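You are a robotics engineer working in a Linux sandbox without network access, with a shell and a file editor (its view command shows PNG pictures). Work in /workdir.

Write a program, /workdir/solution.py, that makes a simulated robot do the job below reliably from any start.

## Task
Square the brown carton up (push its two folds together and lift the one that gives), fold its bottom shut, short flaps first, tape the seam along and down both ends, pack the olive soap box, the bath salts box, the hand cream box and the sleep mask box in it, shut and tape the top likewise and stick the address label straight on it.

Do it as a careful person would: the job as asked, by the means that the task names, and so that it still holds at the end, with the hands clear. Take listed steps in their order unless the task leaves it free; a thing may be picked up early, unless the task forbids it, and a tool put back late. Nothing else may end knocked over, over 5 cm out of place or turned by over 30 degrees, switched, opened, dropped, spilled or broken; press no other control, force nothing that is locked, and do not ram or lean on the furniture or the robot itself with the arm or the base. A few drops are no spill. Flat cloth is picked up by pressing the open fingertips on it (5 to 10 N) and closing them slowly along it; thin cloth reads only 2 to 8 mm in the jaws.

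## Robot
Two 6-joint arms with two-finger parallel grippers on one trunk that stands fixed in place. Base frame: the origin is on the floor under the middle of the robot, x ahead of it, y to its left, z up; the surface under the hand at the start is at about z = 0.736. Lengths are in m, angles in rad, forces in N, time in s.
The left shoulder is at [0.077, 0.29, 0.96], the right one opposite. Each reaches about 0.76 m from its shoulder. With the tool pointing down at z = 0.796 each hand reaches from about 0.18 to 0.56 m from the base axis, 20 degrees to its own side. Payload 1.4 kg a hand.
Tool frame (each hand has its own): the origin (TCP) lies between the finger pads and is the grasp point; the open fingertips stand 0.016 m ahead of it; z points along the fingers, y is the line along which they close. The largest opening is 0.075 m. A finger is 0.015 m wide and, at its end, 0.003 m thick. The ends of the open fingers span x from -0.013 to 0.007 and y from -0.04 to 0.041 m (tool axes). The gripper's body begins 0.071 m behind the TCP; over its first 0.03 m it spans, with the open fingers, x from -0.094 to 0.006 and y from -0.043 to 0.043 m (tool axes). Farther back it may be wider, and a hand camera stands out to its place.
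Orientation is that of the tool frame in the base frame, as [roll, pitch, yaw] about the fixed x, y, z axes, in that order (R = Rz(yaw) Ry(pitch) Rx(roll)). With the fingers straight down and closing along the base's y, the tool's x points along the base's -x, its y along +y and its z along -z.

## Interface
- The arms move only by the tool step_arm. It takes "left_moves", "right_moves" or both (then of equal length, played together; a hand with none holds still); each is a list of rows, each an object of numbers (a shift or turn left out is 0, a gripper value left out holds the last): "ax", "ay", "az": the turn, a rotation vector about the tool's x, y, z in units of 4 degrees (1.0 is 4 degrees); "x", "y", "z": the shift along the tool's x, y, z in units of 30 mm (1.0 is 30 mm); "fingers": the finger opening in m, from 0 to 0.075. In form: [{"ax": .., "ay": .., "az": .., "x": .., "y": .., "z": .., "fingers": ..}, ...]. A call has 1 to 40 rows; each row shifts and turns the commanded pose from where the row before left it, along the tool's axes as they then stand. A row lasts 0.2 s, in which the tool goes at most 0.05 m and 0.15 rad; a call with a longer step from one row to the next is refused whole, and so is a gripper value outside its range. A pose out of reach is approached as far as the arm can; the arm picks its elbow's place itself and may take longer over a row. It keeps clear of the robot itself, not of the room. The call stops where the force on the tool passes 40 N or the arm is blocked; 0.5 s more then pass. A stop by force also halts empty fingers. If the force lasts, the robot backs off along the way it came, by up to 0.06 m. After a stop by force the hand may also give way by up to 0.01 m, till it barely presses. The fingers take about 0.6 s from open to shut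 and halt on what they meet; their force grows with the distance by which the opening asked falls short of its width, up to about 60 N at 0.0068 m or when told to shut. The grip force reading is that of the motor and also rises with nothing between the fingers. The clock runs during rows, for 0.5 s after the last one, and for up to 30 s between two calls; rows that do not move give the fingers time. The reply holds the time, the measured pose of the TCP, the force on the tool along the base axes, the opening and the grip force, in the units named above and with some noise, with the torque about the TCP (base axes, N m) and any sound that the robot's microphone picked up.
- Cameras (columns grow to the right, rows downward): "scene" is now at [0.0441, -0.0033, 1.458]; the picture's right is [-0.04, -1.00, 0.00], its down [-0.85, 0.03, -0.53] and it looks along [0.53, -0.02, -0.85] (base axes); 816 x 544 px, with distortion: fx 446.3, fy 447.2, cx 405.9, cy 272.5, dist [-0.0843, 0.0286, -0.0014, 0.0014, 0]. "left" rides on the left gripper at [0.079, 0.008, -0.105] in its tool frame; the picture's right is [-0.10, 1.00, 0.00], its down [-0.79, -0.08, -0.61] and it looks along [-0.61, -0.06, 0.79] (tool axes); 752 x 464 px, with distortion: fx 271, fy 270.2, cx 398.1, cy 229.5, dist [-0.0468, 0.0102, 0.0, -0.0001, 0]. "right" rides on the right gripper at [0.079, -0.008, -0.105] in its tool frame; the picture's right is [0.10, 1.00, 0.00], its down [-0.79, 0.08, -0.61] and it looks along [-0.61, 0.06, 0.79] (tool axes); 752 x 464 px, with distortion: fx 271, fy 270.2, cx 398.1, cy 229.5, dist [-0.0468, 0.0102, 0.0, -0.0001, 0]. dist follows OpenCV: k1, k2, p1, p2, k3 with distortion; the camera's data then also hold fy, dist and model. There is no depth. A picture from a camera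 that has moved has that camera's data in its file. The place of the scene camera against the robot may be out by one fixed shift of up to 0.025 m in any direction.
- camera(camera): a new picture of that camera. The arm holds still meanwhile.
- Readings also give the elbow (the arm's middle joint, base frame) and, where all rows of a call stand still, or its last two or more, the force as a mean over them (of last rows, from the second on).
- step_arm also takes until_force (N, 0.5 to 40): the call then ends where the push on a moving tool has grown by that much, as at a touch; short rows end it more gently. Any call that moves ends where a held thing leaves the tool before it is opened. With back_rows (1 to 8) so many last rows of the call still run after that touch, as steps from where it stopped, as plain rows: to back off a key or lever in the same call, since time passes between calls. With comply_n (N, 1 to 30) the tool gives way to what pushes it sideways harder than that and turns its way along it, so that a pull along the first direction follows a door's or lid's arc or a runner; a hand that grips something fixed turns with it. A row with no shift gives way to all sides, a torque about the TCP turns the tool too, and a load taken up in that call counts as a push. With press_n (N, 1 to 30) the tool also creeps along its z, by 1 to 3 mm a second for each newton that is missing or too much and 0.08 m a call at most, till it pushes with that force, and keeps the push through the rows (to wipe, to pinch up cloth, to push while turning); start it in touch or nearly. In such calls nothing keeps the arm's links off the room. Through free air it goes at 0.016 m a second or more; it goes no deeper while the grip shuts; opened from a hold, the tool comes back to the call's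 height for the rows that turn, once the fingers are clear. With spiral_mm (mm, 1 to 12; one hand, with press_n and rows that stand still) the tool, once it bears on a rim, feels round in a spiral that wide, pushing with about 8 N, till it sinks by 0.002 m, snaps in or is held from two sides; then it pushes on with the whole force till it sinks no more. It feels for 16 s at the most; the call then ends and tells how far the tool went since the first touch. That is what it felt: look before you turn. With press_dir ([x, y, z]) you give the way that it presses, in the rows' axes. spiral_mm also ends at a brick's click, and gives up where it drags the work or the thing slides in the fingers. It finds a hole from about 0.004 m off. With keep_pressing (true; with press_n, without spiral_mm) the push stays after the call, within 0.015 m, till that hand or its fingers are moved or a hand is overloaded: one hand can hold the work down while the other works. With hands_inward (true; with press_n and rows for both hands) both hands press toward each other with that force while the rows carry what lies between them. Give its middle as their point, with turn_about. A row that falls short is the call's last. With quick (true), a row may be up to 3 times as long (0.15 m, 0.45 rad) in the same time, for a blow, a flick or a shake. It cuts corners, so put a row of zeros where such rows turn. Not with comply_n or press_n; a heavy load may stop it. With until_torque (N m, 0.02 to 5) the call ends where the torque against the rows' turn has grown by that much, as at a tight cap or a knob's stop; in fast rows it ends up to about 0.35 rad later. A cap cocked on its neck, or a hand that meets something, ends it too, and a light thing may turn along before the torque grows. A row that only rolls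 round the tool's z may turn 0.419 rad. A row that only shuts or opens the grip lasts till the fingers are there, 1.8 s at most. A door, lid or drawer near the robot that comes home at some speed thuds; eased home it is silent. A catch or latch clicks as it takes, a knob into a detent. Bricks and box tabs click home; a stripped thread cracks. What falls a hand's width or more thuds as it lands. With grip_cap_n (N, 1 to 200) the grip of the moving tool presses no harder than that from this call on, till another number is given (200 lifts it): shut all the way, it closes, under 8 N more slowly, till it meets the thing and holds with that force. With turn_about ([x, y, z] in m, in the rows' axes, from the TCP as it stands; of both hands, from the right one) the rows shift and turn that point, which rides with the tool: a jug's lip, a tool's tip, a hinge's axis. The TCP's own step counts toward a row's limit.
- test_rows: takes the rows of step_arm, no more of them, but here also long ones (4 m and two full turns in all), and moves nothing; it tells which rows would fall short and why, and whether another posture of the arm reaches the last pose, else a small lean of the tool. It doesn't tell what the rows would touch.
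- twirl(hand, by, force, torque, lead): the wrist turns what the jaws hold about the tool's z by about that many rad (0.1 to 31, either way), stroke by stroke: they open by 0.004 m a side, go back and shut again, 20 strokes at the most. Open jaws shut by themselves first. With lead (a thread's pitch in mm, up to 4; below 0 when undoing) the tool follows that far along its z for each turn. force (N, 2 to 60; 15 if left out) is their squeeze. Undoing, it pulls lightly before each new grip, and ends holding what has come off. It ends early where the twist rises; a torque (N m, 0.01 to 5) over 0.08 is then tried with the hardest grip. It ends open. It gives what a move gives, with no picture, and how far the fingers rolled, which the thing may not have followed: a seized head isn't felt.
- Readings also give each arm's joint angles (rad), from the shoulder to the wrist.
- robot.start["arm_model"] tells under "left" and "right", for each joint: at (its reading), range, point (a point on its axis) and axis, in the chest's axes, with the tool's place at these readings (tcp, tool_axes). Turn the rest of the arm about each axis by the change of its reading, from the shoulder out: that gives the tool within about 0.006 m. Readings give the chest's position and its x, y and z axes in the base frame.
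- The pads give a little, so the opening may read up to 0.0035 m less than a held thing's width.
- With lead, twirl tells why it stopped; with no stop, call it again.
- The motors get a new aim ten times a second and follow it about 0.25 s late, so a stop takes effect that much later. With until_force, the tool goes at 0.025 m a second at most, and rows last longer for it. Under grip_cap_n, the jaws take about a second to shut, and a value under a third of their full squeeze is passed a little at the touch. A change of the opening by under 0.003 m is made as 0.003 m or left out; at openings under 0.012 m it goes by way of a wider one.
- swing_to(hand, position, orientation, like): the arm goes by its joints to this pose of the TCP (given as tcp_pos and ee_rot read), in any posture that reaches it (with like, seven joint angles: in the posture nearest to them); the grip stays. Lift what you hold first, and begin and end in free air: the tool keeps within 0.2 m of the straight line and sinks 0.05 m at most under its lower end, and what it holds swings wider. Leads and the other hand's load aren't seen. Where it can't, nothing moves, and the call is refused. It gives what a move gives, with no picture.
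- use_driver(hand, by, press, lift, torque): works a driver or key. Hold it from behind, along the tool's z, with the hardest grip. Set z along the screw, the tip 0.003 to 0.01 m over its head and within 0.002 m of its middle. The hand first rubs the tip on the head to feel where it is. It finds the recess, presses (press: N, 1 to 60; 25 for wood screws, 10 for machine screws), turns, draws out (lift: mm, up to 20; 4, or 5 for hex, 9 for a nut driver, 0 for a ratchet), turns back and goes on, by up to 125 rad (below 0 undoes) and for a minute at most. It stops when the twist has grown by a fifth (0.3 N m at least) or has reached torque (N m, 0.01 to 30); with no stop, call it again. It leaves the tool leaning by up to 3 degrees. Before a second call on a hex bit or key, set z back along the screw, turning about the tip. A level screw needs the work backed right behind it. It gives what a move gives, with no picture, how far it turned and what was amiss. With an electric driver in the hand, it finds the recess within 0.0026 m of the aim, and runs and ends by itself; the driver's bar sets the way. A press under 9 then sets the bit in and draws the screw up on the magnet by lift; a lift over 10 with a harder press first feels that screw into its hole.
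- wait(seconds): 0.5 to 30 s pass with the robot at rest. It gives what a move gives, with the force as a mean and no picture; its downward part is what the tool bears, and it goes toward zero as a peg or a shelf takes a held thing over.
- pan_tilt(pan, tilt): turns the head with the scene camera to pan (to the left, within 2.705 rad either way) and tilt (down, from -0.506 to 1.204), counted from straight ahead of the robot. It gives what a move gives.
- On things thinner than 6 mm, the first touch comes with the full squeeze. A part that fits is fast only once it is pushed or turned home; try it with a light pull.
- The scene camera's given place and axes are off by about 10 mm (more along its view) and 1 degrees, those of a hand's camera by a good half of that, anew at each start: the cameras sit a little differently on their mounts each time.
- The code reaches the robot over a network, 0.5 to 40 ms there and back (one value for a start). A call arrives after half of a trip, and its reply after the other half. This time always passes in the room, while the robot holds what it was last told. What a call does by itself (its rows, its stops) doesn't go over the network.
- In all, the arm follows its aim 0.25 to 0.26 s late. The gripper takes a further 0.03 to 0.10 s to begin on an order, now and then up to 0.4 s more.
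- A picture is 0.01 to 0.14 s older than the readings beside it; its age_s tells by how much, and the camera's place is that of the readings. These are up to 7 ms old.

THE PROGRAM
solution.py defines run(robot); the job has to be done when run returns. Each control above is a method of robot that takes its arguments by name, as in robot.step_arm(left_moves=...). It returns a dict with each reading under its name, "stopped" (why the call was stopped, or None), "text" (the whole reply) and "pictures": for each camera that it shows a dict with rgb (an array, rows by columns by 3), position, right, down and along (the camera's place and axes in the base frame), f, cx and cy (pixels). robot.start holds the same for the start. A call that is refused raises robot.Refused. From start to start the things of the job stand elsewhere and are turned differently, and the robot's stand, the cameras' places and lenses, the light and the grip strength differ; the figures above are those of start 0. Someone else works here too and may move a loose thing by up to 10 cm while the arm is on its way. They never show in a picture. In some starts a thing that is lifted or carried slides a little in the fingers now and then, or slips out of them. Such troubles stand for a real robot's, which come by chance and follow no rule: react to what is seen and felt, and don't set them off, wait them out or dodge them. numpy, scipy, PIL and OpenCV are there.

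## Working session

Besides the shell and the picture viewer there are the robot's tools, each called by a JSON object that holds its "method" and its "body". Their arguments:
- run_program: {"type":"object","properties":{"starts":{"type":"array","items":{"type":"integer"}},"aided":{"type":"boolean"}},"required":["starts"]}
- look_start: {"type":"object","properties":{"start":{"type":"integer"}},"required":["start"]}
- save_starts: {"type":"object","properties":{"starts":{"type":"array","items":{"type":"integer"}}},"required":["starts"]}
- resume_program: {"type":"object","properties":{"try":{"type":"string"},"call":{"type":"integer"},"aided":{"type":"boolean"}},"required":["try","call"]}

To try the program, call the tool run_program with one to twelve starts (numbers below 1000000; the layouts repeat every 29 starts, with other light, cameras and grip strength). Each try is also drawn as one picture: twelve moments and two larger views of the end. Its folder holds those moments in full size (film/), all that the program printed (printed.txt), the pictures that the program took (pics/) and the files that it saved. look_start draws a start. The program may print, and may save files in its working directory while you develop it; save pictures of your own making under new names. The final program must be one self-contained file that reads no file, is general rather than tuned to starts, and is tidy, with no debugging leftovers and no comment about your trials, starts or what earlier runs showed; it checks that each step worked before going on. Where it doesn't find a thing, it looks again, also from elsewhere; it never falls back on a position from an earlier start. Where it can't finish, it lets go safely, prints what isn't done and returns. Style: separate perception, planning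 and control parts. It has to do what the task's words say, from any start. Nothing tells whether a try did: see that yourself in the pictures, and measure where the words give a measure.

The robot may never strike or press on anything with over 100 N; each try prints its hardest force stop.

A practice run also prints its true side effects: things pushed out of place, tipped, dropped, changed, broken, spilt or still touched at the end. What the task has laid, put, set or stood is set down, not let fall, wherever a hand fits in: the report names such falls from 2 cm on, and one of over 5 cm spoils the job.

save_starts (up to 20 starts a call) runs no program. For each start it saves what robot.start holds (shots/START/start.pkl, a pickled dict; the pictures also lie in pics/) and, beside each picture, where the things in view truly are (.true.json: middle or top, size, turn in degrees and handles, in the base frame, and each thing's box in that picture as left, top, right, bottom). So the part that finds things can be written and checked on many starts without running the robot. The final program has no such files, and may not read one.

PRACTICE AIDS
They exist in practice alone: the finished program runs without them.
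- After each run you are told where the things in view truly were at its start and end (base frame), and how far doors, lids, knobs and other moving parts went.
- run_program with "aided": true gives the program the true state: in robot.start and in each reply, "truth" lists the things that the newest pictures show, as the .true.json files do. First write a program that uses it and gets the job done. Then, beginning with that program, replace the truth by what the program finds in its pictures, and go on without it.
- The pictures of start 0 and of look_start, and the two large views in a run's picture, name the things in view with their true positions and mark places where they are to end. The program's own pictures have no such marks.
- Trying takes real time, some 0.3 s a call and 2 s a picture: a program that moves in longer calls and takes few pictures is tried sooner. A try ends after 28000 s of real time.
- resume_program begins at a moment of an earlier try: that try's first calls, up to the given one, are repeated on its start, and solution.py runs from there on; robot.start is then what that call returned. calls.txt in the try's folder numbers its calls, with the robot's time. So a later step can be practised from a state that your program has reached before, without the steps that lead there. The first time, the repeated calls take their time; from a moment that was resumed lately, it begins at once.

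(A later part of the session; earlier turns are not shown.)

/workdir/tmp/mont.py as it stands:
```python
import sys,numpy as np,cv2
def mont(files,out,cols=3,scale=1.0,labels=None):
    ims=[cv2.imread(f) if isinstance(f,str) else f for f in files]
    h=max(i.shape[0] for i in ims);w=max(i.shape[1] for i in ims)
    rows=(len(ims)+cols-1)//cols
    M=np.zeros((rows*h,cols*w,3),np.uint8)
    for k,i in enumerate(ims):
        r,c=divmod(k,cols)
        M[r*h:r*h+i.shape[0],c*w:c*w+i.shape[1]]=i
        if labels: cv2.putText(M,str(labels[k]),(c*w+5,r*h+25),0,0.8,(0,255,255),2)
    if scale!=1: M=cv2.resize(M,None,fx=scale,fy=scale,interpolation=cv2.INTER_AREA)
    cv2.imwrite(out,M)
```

```bash
cd /workdir && cat src/20_pictures.py src/30_calib.py
```

```text
# ======================================================================================
# Perception: colours, the table and what stands on it
# ======================================================================================

def sample(image, pixels):
    """An image's values at pixels of any shape."""
    flat = np.clip(np.reshape(pixels, (-1, 2)), -10, 1e4).astype(np.float32)
    padded = np.zeros((len(flat) // 256 * 256 + 256, 2), np.float32)
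    padded[:len(flat)] = flat
    values = cv2.remap(image, padded.reshape(-1, 256, 2), None, cv2.INTER_LINEAR, borderValue=0)
    return values.reshape((-1,) + image.shape[2:])[:len(flat)].reshape(np.shape(pixels)[:-1] + image.shape[2:])


def log_colours(view, blur=0.7):
    return np.log(cv2.GaussianBlur(view.rgb.astype(np.float32), (0, 0), blur) + 6)


def shades(view, blur=0.9):
    """Brightness, warmth and greenness of each pixel, on a log scale, so that a colour cast only shifts them."""
    return log_colours(view, blur) @ np.float32([(1 / 3, 1, -0.5), (1 / 3, 0, 1), (1 / 3, -1, -0.5)])


def likeness(colours, colour, hue=0.09, light=0.35):
    """1 where log colours are like a colour, falling to 0; differences in brightness count less."""
    difference = colours - np.float32(colour)
    brightness = difference.mean(-1)
    tint = norm(difference - brightness[..., None], axis=-1)
    return np.exp(-0.5 * ((tint / hue) ** 2 + (brightness / light) ** 2)).astype(np.float32)


def within(values, low, high, soft):
    """1 between two bounds and 0 outside, with slopes that wide."""
    return np.clip(np.minimum(values - low, high - values) / soft + 0.5, 0, 1).astype(np.float32)


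def unhidden(view):
    """1 where a picture shows the room and not the arms."""
    rows, columns = view.rgb.shape[:2]
    rays = view.rays(np.stack(np.meshgrid(np.arange(1.5, columns, 4), np.arange(1.5, rows, 4)), -1))
    rays /= norm(rays, axis=-1, keepdims=True)
    mask = np.ones(rays.shape[:2], np.float32)
    for hand, (centres, radii) in view.balls.items():
        first = len(hand_balls(0)) if hand == view.name else 0
        to = centres[first:] - view.pose[0]
        mask *= (rays @ to.T < np.sqrt(np.maximum(np.sum(to ** 2, 1) - (radii[first:] + 0.006) ** 2, 0))).all(-1)
    mask = cv2.resize(mask, (columns, rows), interpolation=cv2.INTER_NEAREST)
    if view.name != "scene":
        pose, width = view.hands[view.name], view.widths[view.name]
        body = [(x, y, z) for x in (-0.09, 0.004) for y in (-0.05, 0.05) for z in (-0.09, -0.066)]
        parts = [body] + [[(x, s * (width / 2 + y), z) for x, y, z in (
            (0.012, -0.005, 0.022), (0.012, 0.011, 0.022), (0.0, 0.042, -0.06), (0.0, -0.005, -0.07),
            (-0.08, -0.005, -0.07), (-0.015, -0.005, 0.016))] for s in (-1, 1)]
        for part in parts:
            corners = np.clip(view.project(place(pose, part)), -2000, 2000).astype(np.int32)
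            cv2.fillConvexPoly(mask, cv2.convexHull(corners), 0)
    mask[:3] = mask[-3:] = mask[:, :3] = mask[:, -3:] = 0
    return mask


def plan_grid(pitch, height):
    """Points of a level grid over all that the arms reach."""
    x, y = np.meshgrid(np.arange(0.1, 1.0, pitch), np.arange(-1.0, 0.7, pitch), indexing="ij")
    return np.stack([x, y, np.full_like(x, height)], -1)


def coolest_common(values):
    """Of some shades, the coolest that is common: that of the table top."""
    bins = np.arange(-1.5, 1.5, 0.02)
    counts = ndimage.gaussian_filter1d(np.histogram(values[:, 1], bins)[0].astype(float), 2)
    peaks = (counts == ndimage.maximum_filter1d(counts, 5)) & (counts > 0.25 * counts.max())
    return np.median(values[np.abs(values[:, 1] - bins[peaks.argmax()]) < 0.1], 0)


class Picture:
    """A view with its shades counted from that of the table, which shows at some of the points `bare`."""

    def __init__(self, view, bare, usual=None):
        self.view, self.open, plain = view, unhidden(view), shades(view)
        pixels = view.project(bare)
        values = sample(plain, pixels)[sample(self.open, pixels) > 0.99]
        self.base = coolest_common(values) if len(values) > 40 else np.zeros(3) if usual is None else usual
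        self.light, self.warm, self.green = np.moveaxis(plain - np.float32(self.base), -1, 0).copy()

    def table(self):
        return within(self.warm, -0.2, 0.11, 0.04) * within(self.green, -0.08, 0.08, 0.04) * within(self.light, -0.7, 0.4, 0.1)

    def board(self):
        return within(self.warm, 0.42, 2.0, 0.2) * within(self.green, -0.15, 0.25, 0.1)


class Table:
    """The table top's height and outline, and the room that is taken by whatever stands on it."""

    CELL, LEVELS = 0.01, 30

    def __init__(self, picture, height):
        self.height, self.cells = height, plan_grid(self.CELL, height)
        seen = sample(picture.table() * picture.open, picture.view.project(self.cells)) > 0.5
        labels, _ = ndimage.label(ndimage.binary_opening(seen, np.ones((3, 3))))
        sizes = np.bincount(labels.ravel(), minlength=2)
        sizes[0] = 0
        top = (sizes > max(150, sizes.max() / 8))[labels]
        if not top.any():
            raise Unfinished("the table is not in sight")
        self.bare = self.cells[top]
        self.outline = ConvexHull(self.bare[:, :2]).equations
        self.carve([(picture, 0 * picture.open, 0 * picture.open)])

    def inset(self, points):
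        """How far inside the table's outline points are."""
        return -(np.asarray(points)[..., :2] @ self.outline[:, :2].T + self.outline[:, 2]).max(-1)

    def carve(self, sights):
        """Find the room taken by unknown things from pictures, each with its masks of flat things and of known things.

        Wherever a camera sees through to the table nothing is, and nothing floats above that."""
        behind = np.maximum.accumulate(self.inset(self.cells) > 0.03, 0)
        points = self.cells[behind][:, None] + np.outer(np.arange(self.LEVELS) + 0.8, self.CELL * UP)
        empty, known = np.zeros((2,) + points.shape[:2], bool)
        for picture, flat, things in sights:
            pixels = picture.view.project(points)
            clear = cv2.erode(np.maximum(np.float32(picture.table() > 0.5), flat) * picture.open, np.ones((5, 5)))
            empty |= sample(clear, pixels) > 0.5
            known |= sample(things * picture.open, pixels) > 0.5
        taken = np.minimum.accumulate(~empty, 1) & ~known
        self.heights = np.zeros(behind.shape, int)
        self.heights[behind] = (taken * np.arange(1, self.LEVELS + 1)).max(1)
        self.heights = ndimage.grey_opening(self.heights, (2, 2))
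        air = np.arange(self.LEVELS + 12) >= self.heights[..., None]
        self.distances = (ndimage.distance_transform_edt(air) - ndimage.distance_transform_edt(~air) - air) * self.CELL

    def clearance(self, points):
        """How far points are from the unknown things."""
        return ndimage.map_coordinates(self.distances, ((points - self.cells[0, 0]) / self.CELL - 0.8 * UP).T, order=1, mode="nearest")


def find_flat_carton(picture, table):
    """The flat carton's rough pose, or None: on the table under its middle, x from the fold beside the upper short wall."""
    pitch = 0.005
    grid = plan_grid(pitch, table.height + 0.01)
    pixels = picture.view.project(grid)
    board = sample(picture.board() * within(picture.light, -0.6, 0.4, 0.2), pixels) * (table.inset(grid) > -0.02)
    board = np.float32(np.where(sample(picture.open, pixels) > 0.5, board, 0.3))
    offsets = np.stack(np.meshgrid(*[np.arange(-54, 55) * pitch] * 2, [0.0], indexing="ij"), -1)[:, :, 0]
    best = (0.45, None)
    for yaw in rad(np.arange(0, 180, 3)):
        beyond = (np.abs(offsets @ rot_z(yaw)) - FLAT_HALF)[..., :2].max(-1)
        inside, band = beyond < 0, (beyond > 0) & (beyond < 0.025)
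        scores = cv2.filter2D(board, -1, np.float32(inside / inside.sum() - band / band.sum()))
        if scores.max() > best[0]:
            best = scores.max(), (grid[np.unravel_index(scores.argmax(), scores.shape)] - 0.01 * UP, rot_z(yaw))
    if best[1] is None:
        return None

    def slit_light(pose):
        lines = [[(x, y, 0.012) for y in np.arange(0.06, 0.115, 0.004)] for x in (SHORT - LONG) / 2 + np.arange(-0.016, 0.017, 0.001)]
        return sum(sample(picture.light, picture.view.project(place(pose, lines * vec(1, s, 1)))).mean(1).min() for s in (-1, 1))

    return min((best[1], (best[1][0], rot_z(np.pi) @ best[1][1])), key=slit_light)


# ======================================================================================
# Perception: the flat carton, and the robot's own errors
# ======================================================================================

def nudged(pose, x):
    """A pose shifted by x[:3] and turned on the spot by x[3:]."""
    return pose[0] + x[:3], turn(x[3:6]) @ pose[1]


def flat_outline():
    """Points on the outline of the flat carton's upper face and in its slits, their normals, and which are slits."""
    half, slit = (LONG + SHORT) / 2, (SHORT - LONG) / 2
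    short, long = SHORT_HINGE + FLAP, LONG_HINGE + FLAP
    lines = [((-half, -0.046), (-half, 0.046), -X, False), ((half, -0.05), (half, 0.05), X, False)]
    for s in (-1, 1):
        lines += [((INSET - half, s * short), (slit - INSET, s * short), s * Y, False),
                  ((slit + INSET, s * long), (half - INSET, s * long), s * Y, False),
                  ((INSET - half, s * 0.05), (INSET - half, s * short), -X, False),
                  ((half - INSET, s * 0.054), (half - INSET, s * long), X, False),
                  ((slit, s * 0.055), (slit, s * 0.122), X, True)]
    points, normals, slits = [], [], []
    for a, b, normal, is_slit in lines:
        count = int(norm(np.subtract(a, b)) / 0.008)
        for x, y in np.linspace(a, b, 2 * count + 1)[1::2]:
            points.append((x, y, np.interp(x, (-half, slit), (0.008, 0.0136))))
            normals.append(normal)
            slits.append(is_slit)
    return np.array(points), np.array(normals), np.array(slits)


def across(view, points, along, pose=None):
    """Pixels of points on lines, and the unit normals of those lines in the picture."""
    pixels = view.project(points, pose)
    tangent = view.project(points + 0.002 * along, pose) - pixels
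    tangent /= np.maximum(norm(tangent, axis=1), 1e-9)[:, None]
    return pixels, np.column_stack([-tangent[:, 1], tangent[:, 0]])


def sight_flat_carton(view, carton, reaches=(50, 50, 35, 20, 10, 5, 3, 3)):
    """The camera's pose in the flat carton's frame and its weights, from the carton's outline; None if unclear."""
    points, normals, slits = flat_outline()
    colours, visible = log_colours(view, 0.6), unhidden(view)
    smooth = cv2.GaussianBlur(view.rgb.astype(np.float32), (0, 0), 0.5)
    start = compose(invert(carton), view.pose)
    inside = view.project([(x, y, 0.013) for x in np.arange(-0.14, 0.15, 0.02) for y in np.arange(-0.08, 0.09, 0.02)], start)
    board = sample(colours, inside)[sample(visible, inside) > 0.99]
    board = board[board[:, 0] - board[:, 2] > 0.2]
    if len(board) < 10:
        return None
    alike = likeness(colours, np.median(board, 0))
    x = np.zeros(6)
    for reach in reaches:
        pose = nudged(start, x)
        pixels, n = across(view, points, np.cross(normals, UP), pose)
        n *= np.sign(np.sum(n * (view.project(points + 0.002 * normals, pose) - pixels), 1))[:, None]
        coarse = reach > 5
        pitch, k = (1.0 if coarse else 0.25), 6
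        offsets = np.arange(-reach - k * pitch, reach + k * pitch + 0.01, pitch)
        lines = pixels[:, None] + n[:, None] * offsets[:, None]
        shown, profile = sample(visible, lines) > 0.99, sample(smooth, lines)
        inner = sample(alike, lines) if coarse else -norm(profile - profile[:, :4].mean(1, keepdims=True), axis=2) / 40
        sums, j = np.cumsum(np.pad(inner, ((0, 0), (1, 0))), 1), np.arange(k, len(offsets) - k)
        score = (sums[:, j] - sums[:, j - k] - sums[:, j + k + 1] + sums[:, j + 1]) / k
        grey = profile[slits].mean(2)
        score[slits] = 0 if coarse else (grey[:, j - k] + grey[:, j + k] - 2 * grey[:, j]) / 60
        score *= shown[:, j - k] & shown[:, j] & shown[:, j + k]
        best = score.argmax(1)
        good = (score.max(1) > 0.3) & (coarse | ((best > 0) & (best < len(j) - 1)))
        if good.sum() < 30:
            return None
        found, sigma = (pixels + n * offsets[j[best]][:, None])[good], max(reach / 8, 0.4)

        def misses(x):
            return np.sum((view.project(points[good], nudged(start, x)) - found) * n[good], 1)

        fit = least_squares(lambda x: np.r_[misses(x) / sigma, x / np.repeat([0.04, 0.12], 3)], x, loss="cauchy", x_scale=0.01)
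        x = fit.x
    close = np.abs(misses(x)) < 1
    if close.sum() < 60:
        return None
    J = fit.jac[:len(close)][close]
    covariance = 4 * np.linalg.inv(J.T @ J + 1e-3 * np.eye(6)) + np.diag(np.repeat([0.0006, 0.002], 3) ** 2)
    return nudged(start, x), np.linalg.inv(np.linalg.cholesky(covariance))


def fingertip_model(width):
    return np.array([(0.004, s * (width / 2 + 0.002), 0.016) for s in (-1, 1)])


def find_fingertips(views):
    """Pixels of the two open fingertips, from pictures of one hand camera with changing backgrounds."""
    view = views[0]
    pose = NOMINAL[view.name].forward(view.q[view.name])
    colours = np.array([log_colours(v, 0.6) for v in views])
    tips = []
    for tip in fingertip_model(view.widths[view.name]):
        root = view.project(place(pose, tip * vec(-2.0, 1.15, -1.25)), view.told).astype(int)
        x0, y0 = view.project(place(pose, tip), view.told).astype(int) - (35, 40)
        own = np.median(colours[:, root[1] - 3:root[1] + 4, root[0] - 3:root[0] + 4], axis=(1, 2))
        finger = np.mean([likeness(c[y0:y0 + 85, x0:x0 + 70], o, 0.1, 0.4) for c, o in zip(colours, own)], 0)
        floor, peak = np.median(finger[:10]), np.percentile(finger[-15:], 90)
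        _, labels = cv2.connectedComponents(np.uint8(finger > (floor + peak) / 2))
        label = np.bincount(labels[-1], minlength=2)[1:].argmax() + 1
        rows, columns = np.nonzero(labels == label)
        if not len(rows) or rows.min() < 3 or np.sum(rows == rows.min() + 2) > 12:
            return None
        tips.append((columns[rows <= rows.min() + 2].mean() + x0, rows.min() + y0 - 0.5))
    return np.array(tips)


def calibrate(rig, carton, sightings, tips):
    """Fit the robot's errors and the flat carton's pose to sightings of the carton and of the fingertips."""
    per_arm = np.r_[rad([0.4, 0.4, 0.4, 2.5, 2.0, 2.5]), 0.003, 0.005, 0.002, 0.005, 0.005, 0.007, rad([0.5] * 3)]
    spread = np.r_[per_arm, per_arm, [0.012] * 3, rad([1.2] * 3), 0.03, 0.03, 0.02, 0.1]

    def adopt(x):
        for hand, errors in zip(HANDS, (x[:15], x[15:30])):
            arm, home = TrueArm(hand, offset=errors[:6]), rig.home[hand]
            at_home = NOMINAL[hand].forward(home)[0] - arm.forward(arm.from_reading(home))[0]
            rig.arm[hand], rig.mount[hand] = TrueArm(hand, at_home + errors[6:9], errors[:6]), errors[9:]
        rig.mount["scene"] = x[30:36]
        return carton[0] + x[36:39], rot_z(x[39]) @ carton[1]

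    def misses(z):
        frame = invert(adopt(z * spread))
        parts = [z]
        for view, (seen, weights) in sightings:
            rig.correct(view, [] if view.name == "scene" else [view.name])
            p, R = compose(frame, view.pose)
            parts.append(weights @ np.r_[p - seen[0], turn_of(R @ seen[1].T)])
        for view, pixels in tips:
            rig.correct(view, [] if view.name == "scene" else [view.name])
            parts.append((view.project(place(view.hands[view.name], fingertip_model(view.widths[view.name]))) - pixels).ravel() / 1.2)
        return np.concatenate(parts)

    fit = least_squares(misses, np.zeros(len(spread)), loss="soft_l1", f_scale=1.5, max_nfev=15)
    return adopt(fit.x * spread), np.sqrt(np.mean(fit.fun[len(spread):] ** 2))
```

```bash
cd /workdir && cat src/50_plan.py dev/collect.py
```

```text
# ======================================================================================
# Planning: what is in the way, and ways round it
# ======================================================================================

TRUNK = [((vec(*middle), np.eye(3)), vec(*half)) for middle, half in (
    ((-0.1, 0.0, 0.6), (0.245, 0.53, 0.295)), ((-0.03, 0.0, 1.2), (0.09, 0.07, 0.3)), ((0.0, 0.0, 1.45), (0.13, 0.12, 0.12)))]


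def box_gaps(boxes, centres):
    """The distance of each point from each box, below 0 inside; boxes by points."""
    middles, axes, halves = boxes
    beyond = np.abs((centres[None] - middles[:, None]) @ axes) - halves[:, None]
    return norm(np.maximum(beyond, 0), axis=2) + np.minimum(beyond.max(2), 0)


def stacked(boxes):
    return tuple(np.array(part) for part in zip(*[(pose[0], pose[1], half) for pose, half in boxes]))


class Space:
    """The room that the arms have: between the table, the robot itself and the things, given as boxes."""

    def __init__(self, rig, table, boxes, touch=(), **widths):
        """The fingertips and what they hold may meet the boxes in `touch`, and then the table too."""
        self.arm, self.strain, self.table, self.held = rig.arm, rig.strain, table, dict(rig.held)
        self.widths = {hand: widths.get(hand, rig.width(hand)) for hand in HANDS}
        self.boxes, self.touch = stacked(TRUNK + list(boxes) + list(touch)), len(touch)
        self.resting = {hand: self.balls(hand, rig.joints(hand)) for hand in HANDS}

    def balls(self, hand, q):
        centres, radii = self.arm[hand].balls(q, self.widths[hand])
        held = self.held[hand]
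        return np.vstack([place(self.arm[hand].forward(q), held[:, :3]), centres]) if len(held) else centres, np.r_[held[:, 3], radii]

    def gap(self, hand, balls):
        """The least distance of an arm's balls to the things, the table, the trunk and its own upper arm."""
        (centres, radii), held, shoulder = balls, len(self.held[hand]), self.arm[hand].shoulder
        gaps = np.vstack([self.table.clearance(centres), box_gaps(self.boxes, centres), centres[:, 2] - self.table.height]) - radii
        if self.touch:
            gaps[-1 - self.touch:, np.r_[:held + 4, held + len(FINGER_BALLS) + np.arange(4)]] = 1.0
        foot = np.vstack([centres[-5:], shoulder, shoulder - 0.05 * UP])
        return min(gaps.min(), (cdist(centres[:-14], foot).min(1) - radii[:-14]).min() - 0.058)

    @staticmethod
    def between(a, b):
        """By how much two arms' balls are farther apart than the robot's guard demands."""
        return (cdist(a[0], b[0]) - b[1] - a[1][:, None]).min() - 0.018

    def ease(self, alone=False, **ways):
        """How far the worst of these poses is from a collision or an arm's limits, in m; below 0 it fails.

        The poses of two hands go in pairs. A hand that is not named stays where it is, or with `alone` gives way."""
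        ways = {hand: way if isinstance(way, list) else [way] for hand, way in ways.items()}
        joints = {hand: [self.arm[hand].inverse(pose) for pose in way] for hand, way in ways.items()}
        least = 0.1 * min(self.arm[hand].margin(*solution) for hand in ways for solution in joints[hand])
        if least < -0.03:
            return least
        balls = {hand: [self.balls(hand, q) for q, _ in joints[hand]] for hand in ways}
        gaps = [self.gap(hand, one) for hand in ways for one in balls[hand]]
        if len(ways) > 1:
            commanded = [[self.arm[hand].balls(q + self.strain(hand, q, push_of(pose)), self.widths[hand]) if len(pose) > 2 else one
                          for pose, (q, _), one in zip(ways[hand], joints[hand], balls[hand])] for hand in ways]
            for a, b in (balls.values(), commanded):
                gaps += [self.between(a[min(k, len(a) - 1)], b[min(k, len(b) - 1)]) for k in range(max(len(a), len(b)))]
        elif not alone:
            gaps += [self.between(one, self.resting[OTHER[hand]]) for hand in ways for one in balls[hand]]
        return min(least, min(gaps) if min(gaps) > 0 else 0.03 * np.tanh(min(gaps) / 0.03))

    def route(self, hand, start, goal, margin=0.02):
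        """Joint angles to pass on the way from start to goal, found by growing two random trees; None if there is none."""
        def gap(q):
            balls = self.balls(hand, q)
            return min(self.gap(hand, balls), self.between(balls, self.resting[OTHER[hand]]))

        ends = [(q, min(margin, gap(q)) - 0.002) for q in (start, goal)]

        def reach(a, b):
            """How far it is free from a toward b, as a fraction."""
            count = 1 + int(np.abs((b - a) * (1, 1, 1, 0.6, 0.5, 0.4)).max() / 0.035)
            for k in range(1, count + 1):
                q = a + (b - a) * k / count
                if gap(q) < min(margin, *(least + 0.03 * norm(q - end) for end, least in ends)):
                    return (k - 1) / count
            return 1.0

        if reach(start, goal) == 1:
            return [goal]
        rng, trees = np.random.default_rng(0), [[[start]], [[goal]]]
        low, high = JOINT_MIN + self.arm[hand].offset + 0.03, JOINT_MAX + self.arm[hand].offset - 0.03
        low[2] = 0.45
        for attempt in range(600):
            target = np.clip(rng.normal(start + (goal - start) * rng.random(), 0.25 + attempt / 300), low, high)
            for tree in trees[::1 - 2 * (attempt % 2)]:
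                branch = min(tree, key=lambda branch: norm(branch[-1] - target))
                part = reach(branch[-1], target)
                if part == 0:
                    break
                target = branch[-1] + (target - branch[-1]) * part
                tree.append(branch + [target])
            if part == 1:
                stops = trees[0][-1] + trees[1][-1][-2::-1]
                stops = [a + (b - a) * t for a, b in zip(stops, stops[1:]) for t in (0, 1 / 3, 2 / 3)] + [goal]
                way = [0]
                while way[-1] < len(stops) - 1:
                    way.append(next((k for k in range(len(stops) - 1, way[-1] + 1, -1)
                                     if reach(stops[way[-1]], stops[k]) == 1), way[-1] + 1))
                return [stops[k] for k in way[1:]]
        return None

    def viewpoints(self, hand, target, count, distances=(0.28, 0.48), margin=0.06):
        """Joint angles, as unlike each other as can be, at which a hand's camera sees a point beside its own fingers."""
        rng, found = np.random.default_rng(1), []
        eye, along, down = vec(0.079, 0.008 * SIDE[hand], -0.105), vec(-0.61, -0.06 * SIDE[hand], 0.79), vec(-0.79, 0.0, -0.61)
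        for _ in range(6000):
            R = tool(rng.uniform(-130, 130), rng.uniform(-10, 60), rng.uniform(-70, 70))
            sight = R @ unit(along + rng.uniform(-0.5, -0.2) * down + rng.uniform(-0.4, 0.4) * Y)
            pose = holding(target - rng.uniform(*distances) * sight, R, eye)
            if sight[2] < -0.5 and self.arm[hand].slack(pose) > 0.12:
                q = self.arm[hand].joints(pose)
                balls = self.balls(hand, q)
                if min(self.gap(hand, balls), self.between(balls, self.resting[OTHER[hand]])) > margin:
                    found.append(q)
                    if len(found) == 15 * count:
                        break
        chosen = found[:1]
        while len(chosen) < min(count, len(found)):
            chosen.append(found[cdist(found, chosen).min(1).argmax()])
        return chosen
from dev import *
import time
REST={'left':(vec(.18,.52,1.0),tool(55,10)),'right':(vec(.17,-.55,1.0),tool(-60,10))}
def collect(robot):
    rig=Rig(robot);t0=time.process_time()
    for h in HANDS: rig.anchor(h)
    rig.sweep(**{h:[rig.arm[h].joints(REST[h])] for h in HANDS});rig.turn_head(-.2,1.0);v=rig.look();V=[v]
    p=Picture(v,plan_grid(.01,.736)[25:55,50:130].reshape(-1,3));T=Table(p,.736);f=find_flat_carton(p,T);F=true_flat(robot.T)
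    if f is None or apart(f,F)[1]>.2: print('FLAT MISSED');f=F
    m=np.zeros(p.open.shape,np.float32);cv2.fillConvexPoly(m,cv2.convexHull(np.int32(v.project(place(f,[(a*.205,b*.145,.01) for a in(-1,1) for b in(-1,1)])))),1);T.carve([(p,m,0*m)])
    tg={'left':np.mean([t['centre'] for n,t in robot.T.items() if n.endswith('box')],0),'right':vec(*robot.T['red tape gun']['centre'])}
    for h in HANDS:
        S=Space(rig,T,[]);q=rig.joints(h)
        for Q in (S.viewpoints(h,f[0],8),S.viewpoints(h,tg[h],3,(.3,.4)),[rig.arm[h].joints(REST[h])]):
            print(len(Q),end=' ');last=len(Q)==1
            while Q:
                g=Q.pop(int(np.argmin([np.abs(a-q).sum() for a in Q])));w=S.route(h,q,g,.05)
                if w is None: print('noroute');continue
                rig.sweep(**{h:w});q=g
                if not last: V.append(rig.look(h))
    V.append(rig.look());snap(rig,'seen',f);print('cpu',round(time.process_time()-t0))
```

```bash
cd /workdir && cat dev/dev.py
```

```text
"dev helpers: all of src plus logging, truth, snapshots"
import sys,pickle,os,glob,types
sys.path.insert(0,'/workdir/dev');sys.path.insert(0,'/workdir/tmp')
_m=types.ModuleType('sol');sys.modules['sol']=_m
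for _f in sorted(glob.glob('/workdir/src/*.py')): exec(compile(open(_f).read(),_f,'exec'),_m.__dict__)
from sol import *
import sol
from mont import mont
np.set_printoptions(precision=4,suppress=True,linewidth=190)
class Spy:
    def __init__(s,robot): s.robot=robot;s.start=robot.start;s.Refused=robot.Refused;s.n=0;s.T={};s.now={};s.note(robot.start)
    def note(s,r):
        s.now={t['name']:t for t in r.get('truth') or []};s.T.update(s.now)
    def __getattr__(s,name):
        def f(**kw):
            s.n+=1;r=getattr(s.robot,name)(**kw);s.note(r)
            ex=[l for l in r['text'].split('\n') if not l.startswith(('t:','left_','right_','chest','head','taken')) and 'joints allow' not in l]
            if ex: print('  #%d'%s.n,' | '.join(ex)[:300])
            return r
        return f
_look=Rig.look
def look(s,name='scene'):
    v=_look(s,name);v.truth=dict(s.robot.now);v.n=s.robot.n;v.aim=dict(s.aim)
    d=dict(v.__dict__);pickle.dump(d,open('view_%04d.pkl'%s.robot.n,'wb'));return v
Rig.look=look
def show(rig,*hands,tag=''):
    print('#%d %s'%(rig.robot.n,tag),' | '.join('%s %s lag%s a%s P%s w%.1f'%(h[0],np.round(rig.where(h),3),np.round(rig.lag(h)*1000).astype(int),np.round(deg(turn_of(rig.pose(h)[1]@rig.aim[h][1].T))).astype(int),np.round(rig.push(h)).astype(int),rig.width(h)*1000) for h in hands or HANDS))
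def state(rig,cam='scene',extra=()):
    T=rig.look(cam).truth if cam else rig.robot.now
    c=T.get('brown carton',{})
    print('   #%d CARTON'%rig.robot.n,c.get('centre'),c.get('yaw'),c.get('tilt'),' '.join('%s=%g'%(''.join(w[0] for w in k.split()[2:]),v['now']) for k,v in sorted(T.items()) if 'now' in v and abs(v['now'])>.5),*[(k,T[k]['centre'],T[k]['yaw'],T[k]['tilt']) for k in extra if k in T])
    return T
def snap(rig,name,obj=None):
    r=rig.robot;rig.robot=None;rd=rig.reading;rig.reading={k:v for k,v in rd.items() if k!='pictures'}
    pickle.dump((rig,obj,r.n,r.T),open('snap_%s.pkl'%name,'wb'));rig.robot=r;print('SNAP',name,'call',r.n)
def rundir(run): return glob.glob('/workdir/runs/%s*'%run)[0]
def restore(robot,run,name):
    rig,obj,n,T=pickle.load(open(rundir(run)+'/snap_%s.pkl'%name,'rb'));rig.robot=robot;robot.n=n;rig.__dict__.setdefault('held',{h:np.zeros((0,4)) for h in HANDS});rig.__dict__.setdefault('load',{h:(0.,TIP) for h in HANDS});rig.__dict__.setdefault('point',{h:TIP for h in HANDS});robot.T={**T,**robot.T};return rig,obj
def loadview(f):
    v=View.__new__(View);v.__dict__.update(pickle.load(open(f,'rb')));return v
def views(run): return [loadview(f) for f in sorted(glob.glob(rundir(run)+'/view_*.pkl'))]
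def view(run,n): return loadview(rundir(run)+'/view_%04d.pkl'%n)
def bgr(v,g=.75): return (255*(v.rgb[:,:,::-1]/255.)**g).astype(np.uint8).copy()
def out(im): cv2.imwrite('/workdir/tmp/m0.png',im)
def true_flat(T):
    c=T['brown carton inside'];R=rot_z(rad(c['yaw']));p=np.array(c['top'])+R@[.08,.0443,0];p[2]=c['top'][2]-.084;return p,R
def calib_poses(hand,C,n=8):
    rng=np.random.default_rng(1);Q=[];s=SIDE[hand]
    cp0=vec(.079,.008*s,-.105);z=vec(-.61,-.06*s,.79);dn=vec(-.79,0,-.61)
    while len(Q)<120:
        p=vec(rng.uniform(.27,.55),rng.uniform(-.6,.3),rng.uniform(.93,1.06));R=tool(rng.uniform(-130,130),rng.uniform(-10,60),rng.uniform(-70,70))
        cp=p+R@cp0;v=R.T@(C-cp)
        if cp[2]<.92 or cp[0]<.22 or v@z<.1 or abs(v[1]/(v@z))>.4 or not -.5<(v@dn)/(v@z)<-.2 or not .27<norm(v)<.5 or TrueArm(hand).slack((p,R))<.12: continue
        Q.append(NOMINAL[hand].joints((p,R)))
    Q=np.array(Q);pick=[0]
    while len(pick)<n: pick.append(int(np.min([norm(Q-Q[k],axis=1) for k in pick],0).argmax()))
    return [Q[k] for k in pick]
PARK={'left':(vec(.22,.47,1.0),tool(25,10)),'right':(vec(.2,-.6,1.0),tool(-35,10))}
def do_calib(rig,carton):
    sw(rig,**PARK);rig.turn_head(-.15,1.0);V=[rig.look()];tips=[]
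    for h in HANDS:
        Q=calib_poses(h,carton[0]);q0=rig.joints(h);W=[]
        while Q:
            q0=Q.pop(int(np.argmin([np.abs(q-q0).sum() for q in Q])));sw(rig,**{h:NOMINAL[h].forward(q0)});W.append(rig.look(h))
        sw(rig,**{h:PARK[h]});V+=W;t=find_fingertips(W);print('tips',t)
        if t is not None: tips.append((W[0],t))
    for reaches in [(50,50,35,20,10,5,3,3),(10,5,3,3)]:
        S=[(v,sight_flat_carton(v,carton,reaches)) for v in V];S=[s for s in S if s[1]]
        carton,rms=calibrate(rig,carton,S,tips);print(len(S),'of',len(V),'rms',rms,carton[0],deg(heading(carton[1][:,0])))
        for v in V: rig.correct(v)
    for h in HANDS: rig.aim[h]=rig.pose(h);print(h,np.round(deg(rig.arm[h].offset),1),np.round((rig.arm[h].shoulder-NOMINAL[h].shoulder)*1000),np.round(rig.mount[h]*1000))
    return carton
def tpose(t):
    return vec(*t['centre']),rot_z(rad(t['yaw']))
def chk(rig,**kw):
    for h,P in kw.items():
        for p in (P if isinstance(P,list) else [P]):
            s=rig.arm[h].slack(p)
            if s<0: print('!! slack',h,round(s,2),np.round(p[0],3),np.round(deg(rig.arm[h].joints(p))))
def go(rig,step=.03,fingers=None,hold=0,**kw):
    chk(rig,**kw);return rig.move(step=step,fingers=fingers,hold=hold,**kw)
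def sw(rig,**kw):
    chk(rig,**kw);return rig.sweep(**{h:[rig.arm[h].joints(p) for p in (P if isinstance(P,list) else [P])] for h,P in kw.items()})
def look_pose(rig,hand,target,eye,free=.3):
    "tool pose that puts the hand camera at eye and target in the free upper half of the picture; best slack over rolls"
    s=SIDE[hand];cp=vec(.079,.008*s,-.105);z=unit(vec(-.61,-.06*s,.79)-free*vec(-.79,0,-.61));d=unit(np.subtract(target,eye))
    ax=cross(z,d);R0=turn(unit(ax)*np.arctan2(norm(ax),z@d))
    P=[(np.array(eye)-turn(d*a)@R0@cp,turn(d*a)@R0) for a in rad(np.arange(0,360,10))]
    return max(P,key=lambda p:min(rig.arm[hand].slack(p),.3)-.1*p[1][2,0])
ROLLER=vec(.141,-.05,0)
def gun_at(roller,travel,elev):
    a=rad(elev);U=-(np.cos(a)*travel+np.sin(a)*UP);V=-np.sin(a)*travel+np.cos(a)*UP;R=np.column_stack([U,V,cross(U,V)])
    return np.asarray(roller)-R@ROLLER,R
def gunerr(rig,TG):
    g=rig.robot.now.get('red tape gun')
    if g:
        G=compose(rig.pose('right'),invert(TG));c=local(G,g['centre']);h=local(G,g['handles'][0]);d=c-h
        print('   gun centre err mm',np.round(c*1000,1),'turn W,V',np.round(deg([np.arctan2(d[1],d[0])-np.arctan2(.018,.0934),np.arctan2(d[2],d[0])]),1))
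_call=Rig.call
def call(s,name,**kw):
    r=_call(s,name,**kw)
    if name in('step_arm','wait','swing_to'):
        with open('log.pkl','ab') as f: pickle.dump(dict(n=s.robot.n,sent=dict(s.sent),q={h:s.read_joints(h) for h in HANDS},F={h:np.r_[s.reading[h+'_ft_force'],s.reading[h+'_moment']] for h in HANDS},stopped=r['stopped'] or 'out of reach' in r['text']),f)
    return r
Rig.call=call
def logs(run):
    L=[]
    with open(rundir(run)+'/log.pkl','rb') as f:
        while True:
            try: L.append(pickle.load(f))
            except EOFError: return L

def regun(rig,TG):
    "gun-in-hand from truth (roll about U assumed 0)"
    g=rig.robot.now.get('red tape gun')
    if not g: return TG
    G=compose(rig.pose('right'),invert(TG));c=local(G,g['centre']);h=local(G,g['handles'][0]);d=c-h
    E=(c,rot_y(-np.arctan2(d[2],d[0])));TG=compose(invert(E),TG)
    rig.load['right']=(4.3,local(TG,(.026,0,-.01)));rig.point['right']=local(TG,ROLLER);return TG

WN=['front','right','back','left']
def true_carton(T,guess=None,quiet=True):
    "Carton (UPPER = named bottom) from the truth entries"
    ang=[rad(T['brown carton %s wall'%n]['now']) if n!='back' else np.pi-rad(T['brown carton back wall']['now']) for n in WN[1:] if 'brown carton %s wall'%n in T]
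    c=Carton((np.zeros(3),np.eye(3)),ang[0] if ang else (guess.angle if guess else SQUARE),None if guess is None else guess.flaps);A=[];B=[]
    names=['brown carton']+['brown carton %s wall'%n for n in WN[1:]]+['brown carton %s %s flap'%(n,e) for e in('bottom','top') for n in WN]
    for i,n in enumerate(names[4:]):
        if n in T: c.flaps[i//4,i%4]=rad(T[n]['now'])
    def fit():
        A=[];B=[]
        for i,(n,p) in enumerate(zip(names,c.panels())):
            if n in T:
                A.append(p[0][0]);B.append(T[n]['centre'])
                if i>=4: A.append(c.flap(i%4,i//4-1)[0]);B.append(T[n]['pivot'])
        A=np.array(A);B=np.array(B)
        if len(A)<3: return None,None
        R=Rotation.align_vectors(B-B.mean(0),A-A.mean(0))[0].as_matrix();P=(B.mean(0)-R@A.mean(0),R)
        return P,place(P,A)-B
    P,e=fit()
    if P is None: return guess
    if not ang:
        def f(x): c.angle=x[0];return fit()[1].ravel()
        f(least_squares(f,[c.angle]).x);P,e=fit()
    if not quiet: print('truth fit',np.round(e*1000,1).tolist())
    c.pose=P;return c
def cstate(rig,cam='scene',guess=None,tag=''):
    T=rig.look(cam).truth if cam else rig.robot.now
    c=true_carton(T,guess)
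    if c is None: print('   no carton');return
    fl=[' '.join('%d'%round(T['brown carton %s %s flap'%(n,e)]['now']) if 'brown carton %s %s flap'%(n,e) in T else '?' for n in WN) for e in('bottom','top')]
    print('   #%d %s C%s yaw%.0f z%s th%.1f bot[%s] top[%s]'%(rig.robot.n,tag,np.round(c.pose[0],3),deg(heading(c.pose[1][:,0])),np.round(c.pose[1][:,2],2),deg(c.angle),*fl))
    return c
def rowof(a,b):
    s,R=compose(invert(a),b);return dict(zip(("x","y","z","ax","ay","az"),np.r_[s/0.03,deg(turn_of(R))/4].tolist()))

def true_boxes(T,skip=()):
    return [(tpose(t),vec(*t['size'])/2) for n,t in T.items() if 'size' in t and 'centre' in t and not n.startswith('brown carton') and n not in skip]+[LEAFLET]
def travel(rig,hand,goal,boxes,table=.741,**kw):
    S=Space(rig,table,boxes);e=S.ease(**{hand:goal})
    if e<0: print('!! ease',hand,round(e,3),round(rig.arm[hand].slack(goal),2))
    way=S.route(hand,rig.arm[hand].joints(rig.aim[hand]),rig.arm[hand].joints(goal))
    if way is None: raise Unfinished('no route')
    return rig.sweep(**{hand:way},**kw)
def flap_grip(c,wall,end=UPPER,along=0.,depth=.025,tilt=0.,flip=0,angle=None):
    return compose(c.flap(wall,end,angle),(vec(along,0,FLAP-depth),rot_y(tilt)@rot_z(np.pi*flip)@DOWN))
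def back(p,d): return shifted(p,-p[1][:,2]*d)

_follow=Rig.follow
def follow(s,*a,**k):
    if not _follow(s,*a,**k):
        if STRICT[0]: show(s);cstate(s);raise Unfinished('stopped')
        return False
    return True
STRICT=[1];Rig.follow=follow
LEAFLET=((vec(.75,-.3,.87),np.eye(3)),vec(.1,.2,.14))
def fake_rig():
    r=types.SimpleNamespace(start=pickle.load(open('/workdir/shots/14/start.pkl','rb')));return Rig(r)
def on_flap(c,wall,a,r,R,along=0.,off=.004,end=UPPER):
    return holding(place(c.flap(wall,end,a),(along,-BOARD/2-off,r)),R,vec(0,0,.012))
def press(rig,h,c,wall,A,R,r=.06,along=0.,N=3.,end=UPPER):
    out=[]
    for a in np.atleast_1d(A):
        f=c.flap(wall,end,rad(a));out.append(pushing(holding(place(f,(along,-BOARD/2,r)),R,rig.point[h]),N*f[1][:,1]))
    return out
def arc(a,b): return np.linspace(a,b,2+int(abs(b-a)/15))
def leaning(c,h,lean,fwd=0.,y='long',flip=1):
    "hand from its own end of the carton, leaning outward; closing along the long or short axis"
    W=c.wall(END_WALL[h])[1];z=W[:,1]*np.tan(rad(lean))-UP+c.pose[1][:,1]*np.tan(rad(fwd))
    return pointing(z,-c.pose[1][:,0] if y=='long' else -W[:,0]*flip)
def track(rig,h,poses,step=.008,gain=.7,quiet=False,**other):
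    go(rig,step=step,**{h:poses},**other);P=rig.aim[h];n=unit(P[2]) if norm(push_of(P)) else np.zeros(3)
    want=shifted(P,n*(rig.lag(h)@n));rig.trim[h]=np.clip(rig.trim[h]+gain*(rig.arm[h].joints(want)-rig.joints(h)),-.25,.25)
    if not quiet: show(rig,h)
class Taper:
    def __init__(s,c,TG): s.c,s.TG,s.tr=c,TG,-c.pose[1][:,0]
    def at(s,p,e,F): return pushing(compose(gun_at(place(s.c.pose,p),s.tr,e),s.TG),s.c.pose[1]@F)
    def W(s,depth,e,N,gap=0,side=1): return s.at((side*(.1265+gap),0,.0525-depth),e,-side*N*X)
    def K(s,a,e,N,side=1):
        n=vec(side*np.cos(rad(a)),0,np.sin(rad(a)));return s.at(vec(side*.107,0,.0455)+.0195*n,e,-N*n)
    def T(s,x,e,N): return s.at((x,0,.065),e,-N*UP)
GUN_BALLS=np.array([(u,-.018,0,.018) for u in (-.14,-.115,-.09,-.04)]+[(.04+.028*np.cos(a),.01+.028*np.sin(a),0,.031) for a in np.arange(6)*np.pi/3]+[(.141,-.05,w,.015) for w in (-.014,.014)]+[(.11,-.033,w,.016) for w in (-.014,.014)])
def hold_gun(rig,TG): rig.held['right']=np.c_[local(TG,GUN_BALLS[:,:3]),GUN_BALLS[:,3]]
def fetch_gun(rig,O):
    robot=rig.robot;g=robot.T['red tape gun'];GG=tpose(g);rig.grip(right=.06)
    P=(place(GG,(-.075,-.018,-.003)),tool(g['yaw'],0))
    travel(rig,'right',shifted(P,UP*.08),O);rig.settle('right');go(rig,right=P,step=.015);rig.grip(right=.028)
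    P2=swung(P,place(GG,(.04,.01,0)),UP*rad(27));go(rig,right=[blend(P,P2,.5),P2],step=.01);rig.grip(right=.06)
    go(rig,right=shifted(P2,UP*.08));g=state(rig,'right',['red tape gun'])['red tape gun'];return take_gun(rig,O,tpose(g))
def take_gun(rig,O,GG):
    P=(place(GG,(-.06,-.018,-.003)),GG[1]@tool(180,0))
    travel(rig,'right',shifted(P,UP*.08),O,fingers=dict(right=.06));rig.settle('right');go(rig,right=P,step=.015);rig.settle('right');rig.grip(right=0.0)
    TG=compose(invert(GG),P);rig.load['right']=(4.3,local(TG,(.026,0,-.01)));rig.point['right']=local(TG,ROLLER);hold_gun(rig,TG)
    go(rig,right=shifted(P,UP*.2),step=.025);return TG,GG
EDGE=vec(.006,0,.016)
def clamp(h,spin,lean,y=0.,z=0.,gap=0.):
    "tool pose in the carton's frame; spin 0 = fingers along -z, 90 = along +y"
    n=X*SIDE[h];d=rot_x(spin)@-UP;zt=np.cos(lean)*d+np.sin(lean)*n
    return holding(vec(0,y,z)-n*(.114+gap),pointing(zt,cross(d,n)),EDGE)
def rolled(P,a,table,lift):
    "carton pose turned by a about its long axis, lowest point lift over the table"
    R=P[1]@rot_x(a);low=min((R@vec(0,y,z))[2] for y in(-.084,.084) for z in(-.1315,.0525))
    return vec(P[0][0],P[0][1],table-low+lift),R
def put_gun(rig,TG,GG,O):
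    P=compose(GG,TG);travel(rig,'right',shifted(P,.06*UP),O);rig.settle('right');go(rig,right=shifted(P,.002*UP),step=.012)
    rig.load['right']=(0.,TIP);rig.point['right']=TIP;rig.held['right']=np.zeros((0,4));rig.trim['right']*=0
    go(rig,right=P,hold=1);show(rig,'right');rig.grip(right=.06);go(rig,right=shifted(P,.08*UP))
def tape(rig,c,TG):
    h='right';t=Taper(c,TG);L=rig.aim['left'];robot=rig.robot;q=dict(quiet=1)
    S=Space(rig,.741,true_boxes(robot.T,['red tape gun']),[(c.pose,vec(.114,.084,.0525))],left=0)
    HL=lambda x:holding(place(c.pose,(np.clip(x[0],-.09,.08),np.clip(x[1],-.06,.065),.0525)),tool(x[2],np.clip(x[3],0,62),x[4]))
    Rs=[t.T(-.102,62,6),t.at((-.132,0,.067),55,0*X),t.W(.012,40,0,.006,-1),t.W(.05,40,4,0,-1),t.W(.05,60,0,0.02,-1)]
    hold,v=search(lambda x:S.ease(left=pushing(HL(x),-12*UP+3*t.tr),right=Rs),(-.06,.06,-90,55,-25),(.03,.01,15,10,30),enough=.03,rounds=20,tries=2);print('hold',hold,v)
    go(rig,right=t.W(.055,108,0,.012),step=.015);rig.settle('right')
    track(rig,h,t.W(.055,108,5),left=pushing(L,-12*UP-3*t.tr),**q);track(rig,h,t.W(.03,108,5),**q);track(rig,h,t.W(.01,108,4))
    track(rig,h,t.at((.1265,0,.069),104,0*X),left=L,**q);track(rig,h,t.at((.097,0,.069),100,0*X),**q);track(rig,h,t.T(.097,98,7));track(rig,h,t.T(.06,90,7))
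    go(rig,left=shifted(L[:2],t.tr*.04+UP*.05))
    L=HL(hold);O=true_boxes(robot.T,['red tape gun'])+c.panels()
    travel(rig,'left',shifted(back(L,.03),.01*UP),O,fingers=dict(left=0));rig.settle('left')
    for x in (.02,-.03,-.07): track(rig,h,t.T(x,80+x*200,7),**q)
    go(rig,left=pushing(L,-12*UP),step=.01)
    track(rig,h,t.T(-.102,62,6));track(rig,h,t.at((-.104,0,.067),62,0*X),**q);track(rig,h,t.at((-.132,0,.067),55,0*X),**q);track(rig,h,t.W(.012,40,0,.006,-1))
    track(rig,h,t.W(.012,40,4.5,0,-1),left=pushing(L,-12*UP+3*t.tr))
    for d in (.035,.055): track(rig,h,t.W(d,40,4.5,0,-1))
    cstate(rig,None,c)
    for e in (46,52,58,64): track(rig,h,t.W(.055,e,4,0,-1))
    track(rig,h,t.W(.055,60,0,.03,-1),left=pushing(L,-10*UP));go(rig,left=[L,shifted(back(L,.05),.03*UP)],step=.02);rig.trim[h]*=0
def pinch(rig,c,at,way,N=5,table=.741,log=True):
    "closed fingertips on both end walls at carton (y,z)=at; way: (point, yaw, down force)"
    robot=rig.robot;O=true_boxes(robot.T);rig.point={h:TIP for h in HANDS}
    F0=(place(c.pose,(0,*at)),rot_z(heading(c.pose[1][:,0])));Fs=[(p,rot_z(a)) for p,a,_ in way]
    def G(x,h,gap=0):
        s,l,r=rad(x[:3] if h=='left' else x[3:]);l=np.clip(l,.6,1.15);r=np.clip(r,-.26,.26)+SQUARE*SIDE[h];n=X*SIDE[h];d=rot_x(s)@-UP
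        return holding(-n*(.114+gap),pointing(np.cos(l)*d+np.sin(l)*n,cross(d,n))@rot_z(r))
    S=Space(rig,table,O,left=0,right=0);B=hand_balls(0);B=B[B[:,2]<-.02]
    def ease(x): return min(S.ease(**{h:[compose(F0,G(x,h,.02))]+[compose(P,G(x,h)) for P in Fs] for h in HANDS}),*[(-SIDE[h]*place(G(x,h),B[:,:3])[:,0]-.114-B[:,3]).min()+.005 for h in HANDS])
    x,v=search(ease,(20,55,0,20,45,0),(20,10,10)*2,enough=.015);print('pinch',np.round(x),v)
    for h in HANDS: rig.trim[h]*=0;travel(rig,h,compose(F0,G(x,h,.02)),O+c.panels(),fingers={h:0})
    rig.settle(*HANDS)
    A=lambda P,h,N,D=0:pushing(compose(P,G(x,h)),N*SIDE[h]*P[1][:,0]-D*UP)
    go(rig,step=.01,**{h:[A(F0,h,0),A(F0,h,N)] for h in HANDS});show(rig)
    for P,w in zip(Fs,way):
        go(rig,step=.012,**{h:A(P,h,N,w[2]) for h in HANDS})
        if log: cc=cstate(rig,None,c);print('      ',np.round(local(cc.pose,[rig.where(h) for h in HANDS])*1000).astype(int).tolist())
    show(rig);go(rig,step=.01,**{h:[A(P,h,0),compose(P,G(x,h,.025))] for h in HANDS});return cstate(rig,'scene',c)
def carry(rig,c,Fs,N=11,table=.741):
    robot=rig.robot;O=true_boxes(robot.T);rig.point={h:TIP for h in HANDS}
    def G(x,h,gap=0):
        s,l,r=rad(x[:3] if h=='left' else x[3:]);l=np.clip(l,.6,1.15);r=np.clip(r,-.26,.26)+SQUARE*SIDE[h];n=X*SIDE[h];d=rot_x(s)@-UP
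        return holding(-n*(.114+gap),pointing(np.cos(l)*d+np.sin(l)*n,cross(d,n))@rot_z(r))
    S=Space(rig,table,O,left=0,right=0);B=hand_balls(0);B=B[B[:,2]<-.02]
    def ease(x): return min(S.ease(**{h:[compose(Fs[0],G(x,h,.02))]+[compose(P,G(x,h)) for P in Fs] for h in HANDS}),*[(-SIDE[h]*place(G(x,h),B[:,:3])[:,0]-.114-B[:,3]).min()+.005 for h in HANDS])
    x,v=search(ease,(65,52,0,65,45,0),(20,10,10)*2,enough=.015);print('pinch',np.round(x),v)
    for h in HANDS: rig.trim[h]*=0;travel(rig,h,compose(Fs[0],G(x,h,.025)),O+c.panels(),fingers={h:0})
    rig.settle(*HANDS)
    A=lambda P,h,N,D=0:pushing(compose(P,G(x,h)),N*SIDE[h]*P[1][:,0]-D*UP)
    go(rig,step=.01,**{h:[A(Fs[0],h,0),A(Fs[0],h,N)] for h in HANDS});show(rig)
    for P in Fs[1:]:
        go(rig,step=.015,**{h:A(P,h,N,2*(P is Fs[-1])-.5) for h in HANDS})
        cc=cstate(rig,None,c);print('      ',np.round(local(cc.pose,[rig.where(h) for h in HANDS])*1000).astype(int).tolist())
    show(rig);go(rig,step=.01,**{h:[A(P,h,0),compose(P,G(x,h,.025))] for h in HANDS});return cstate(rig,'scene',c)
```

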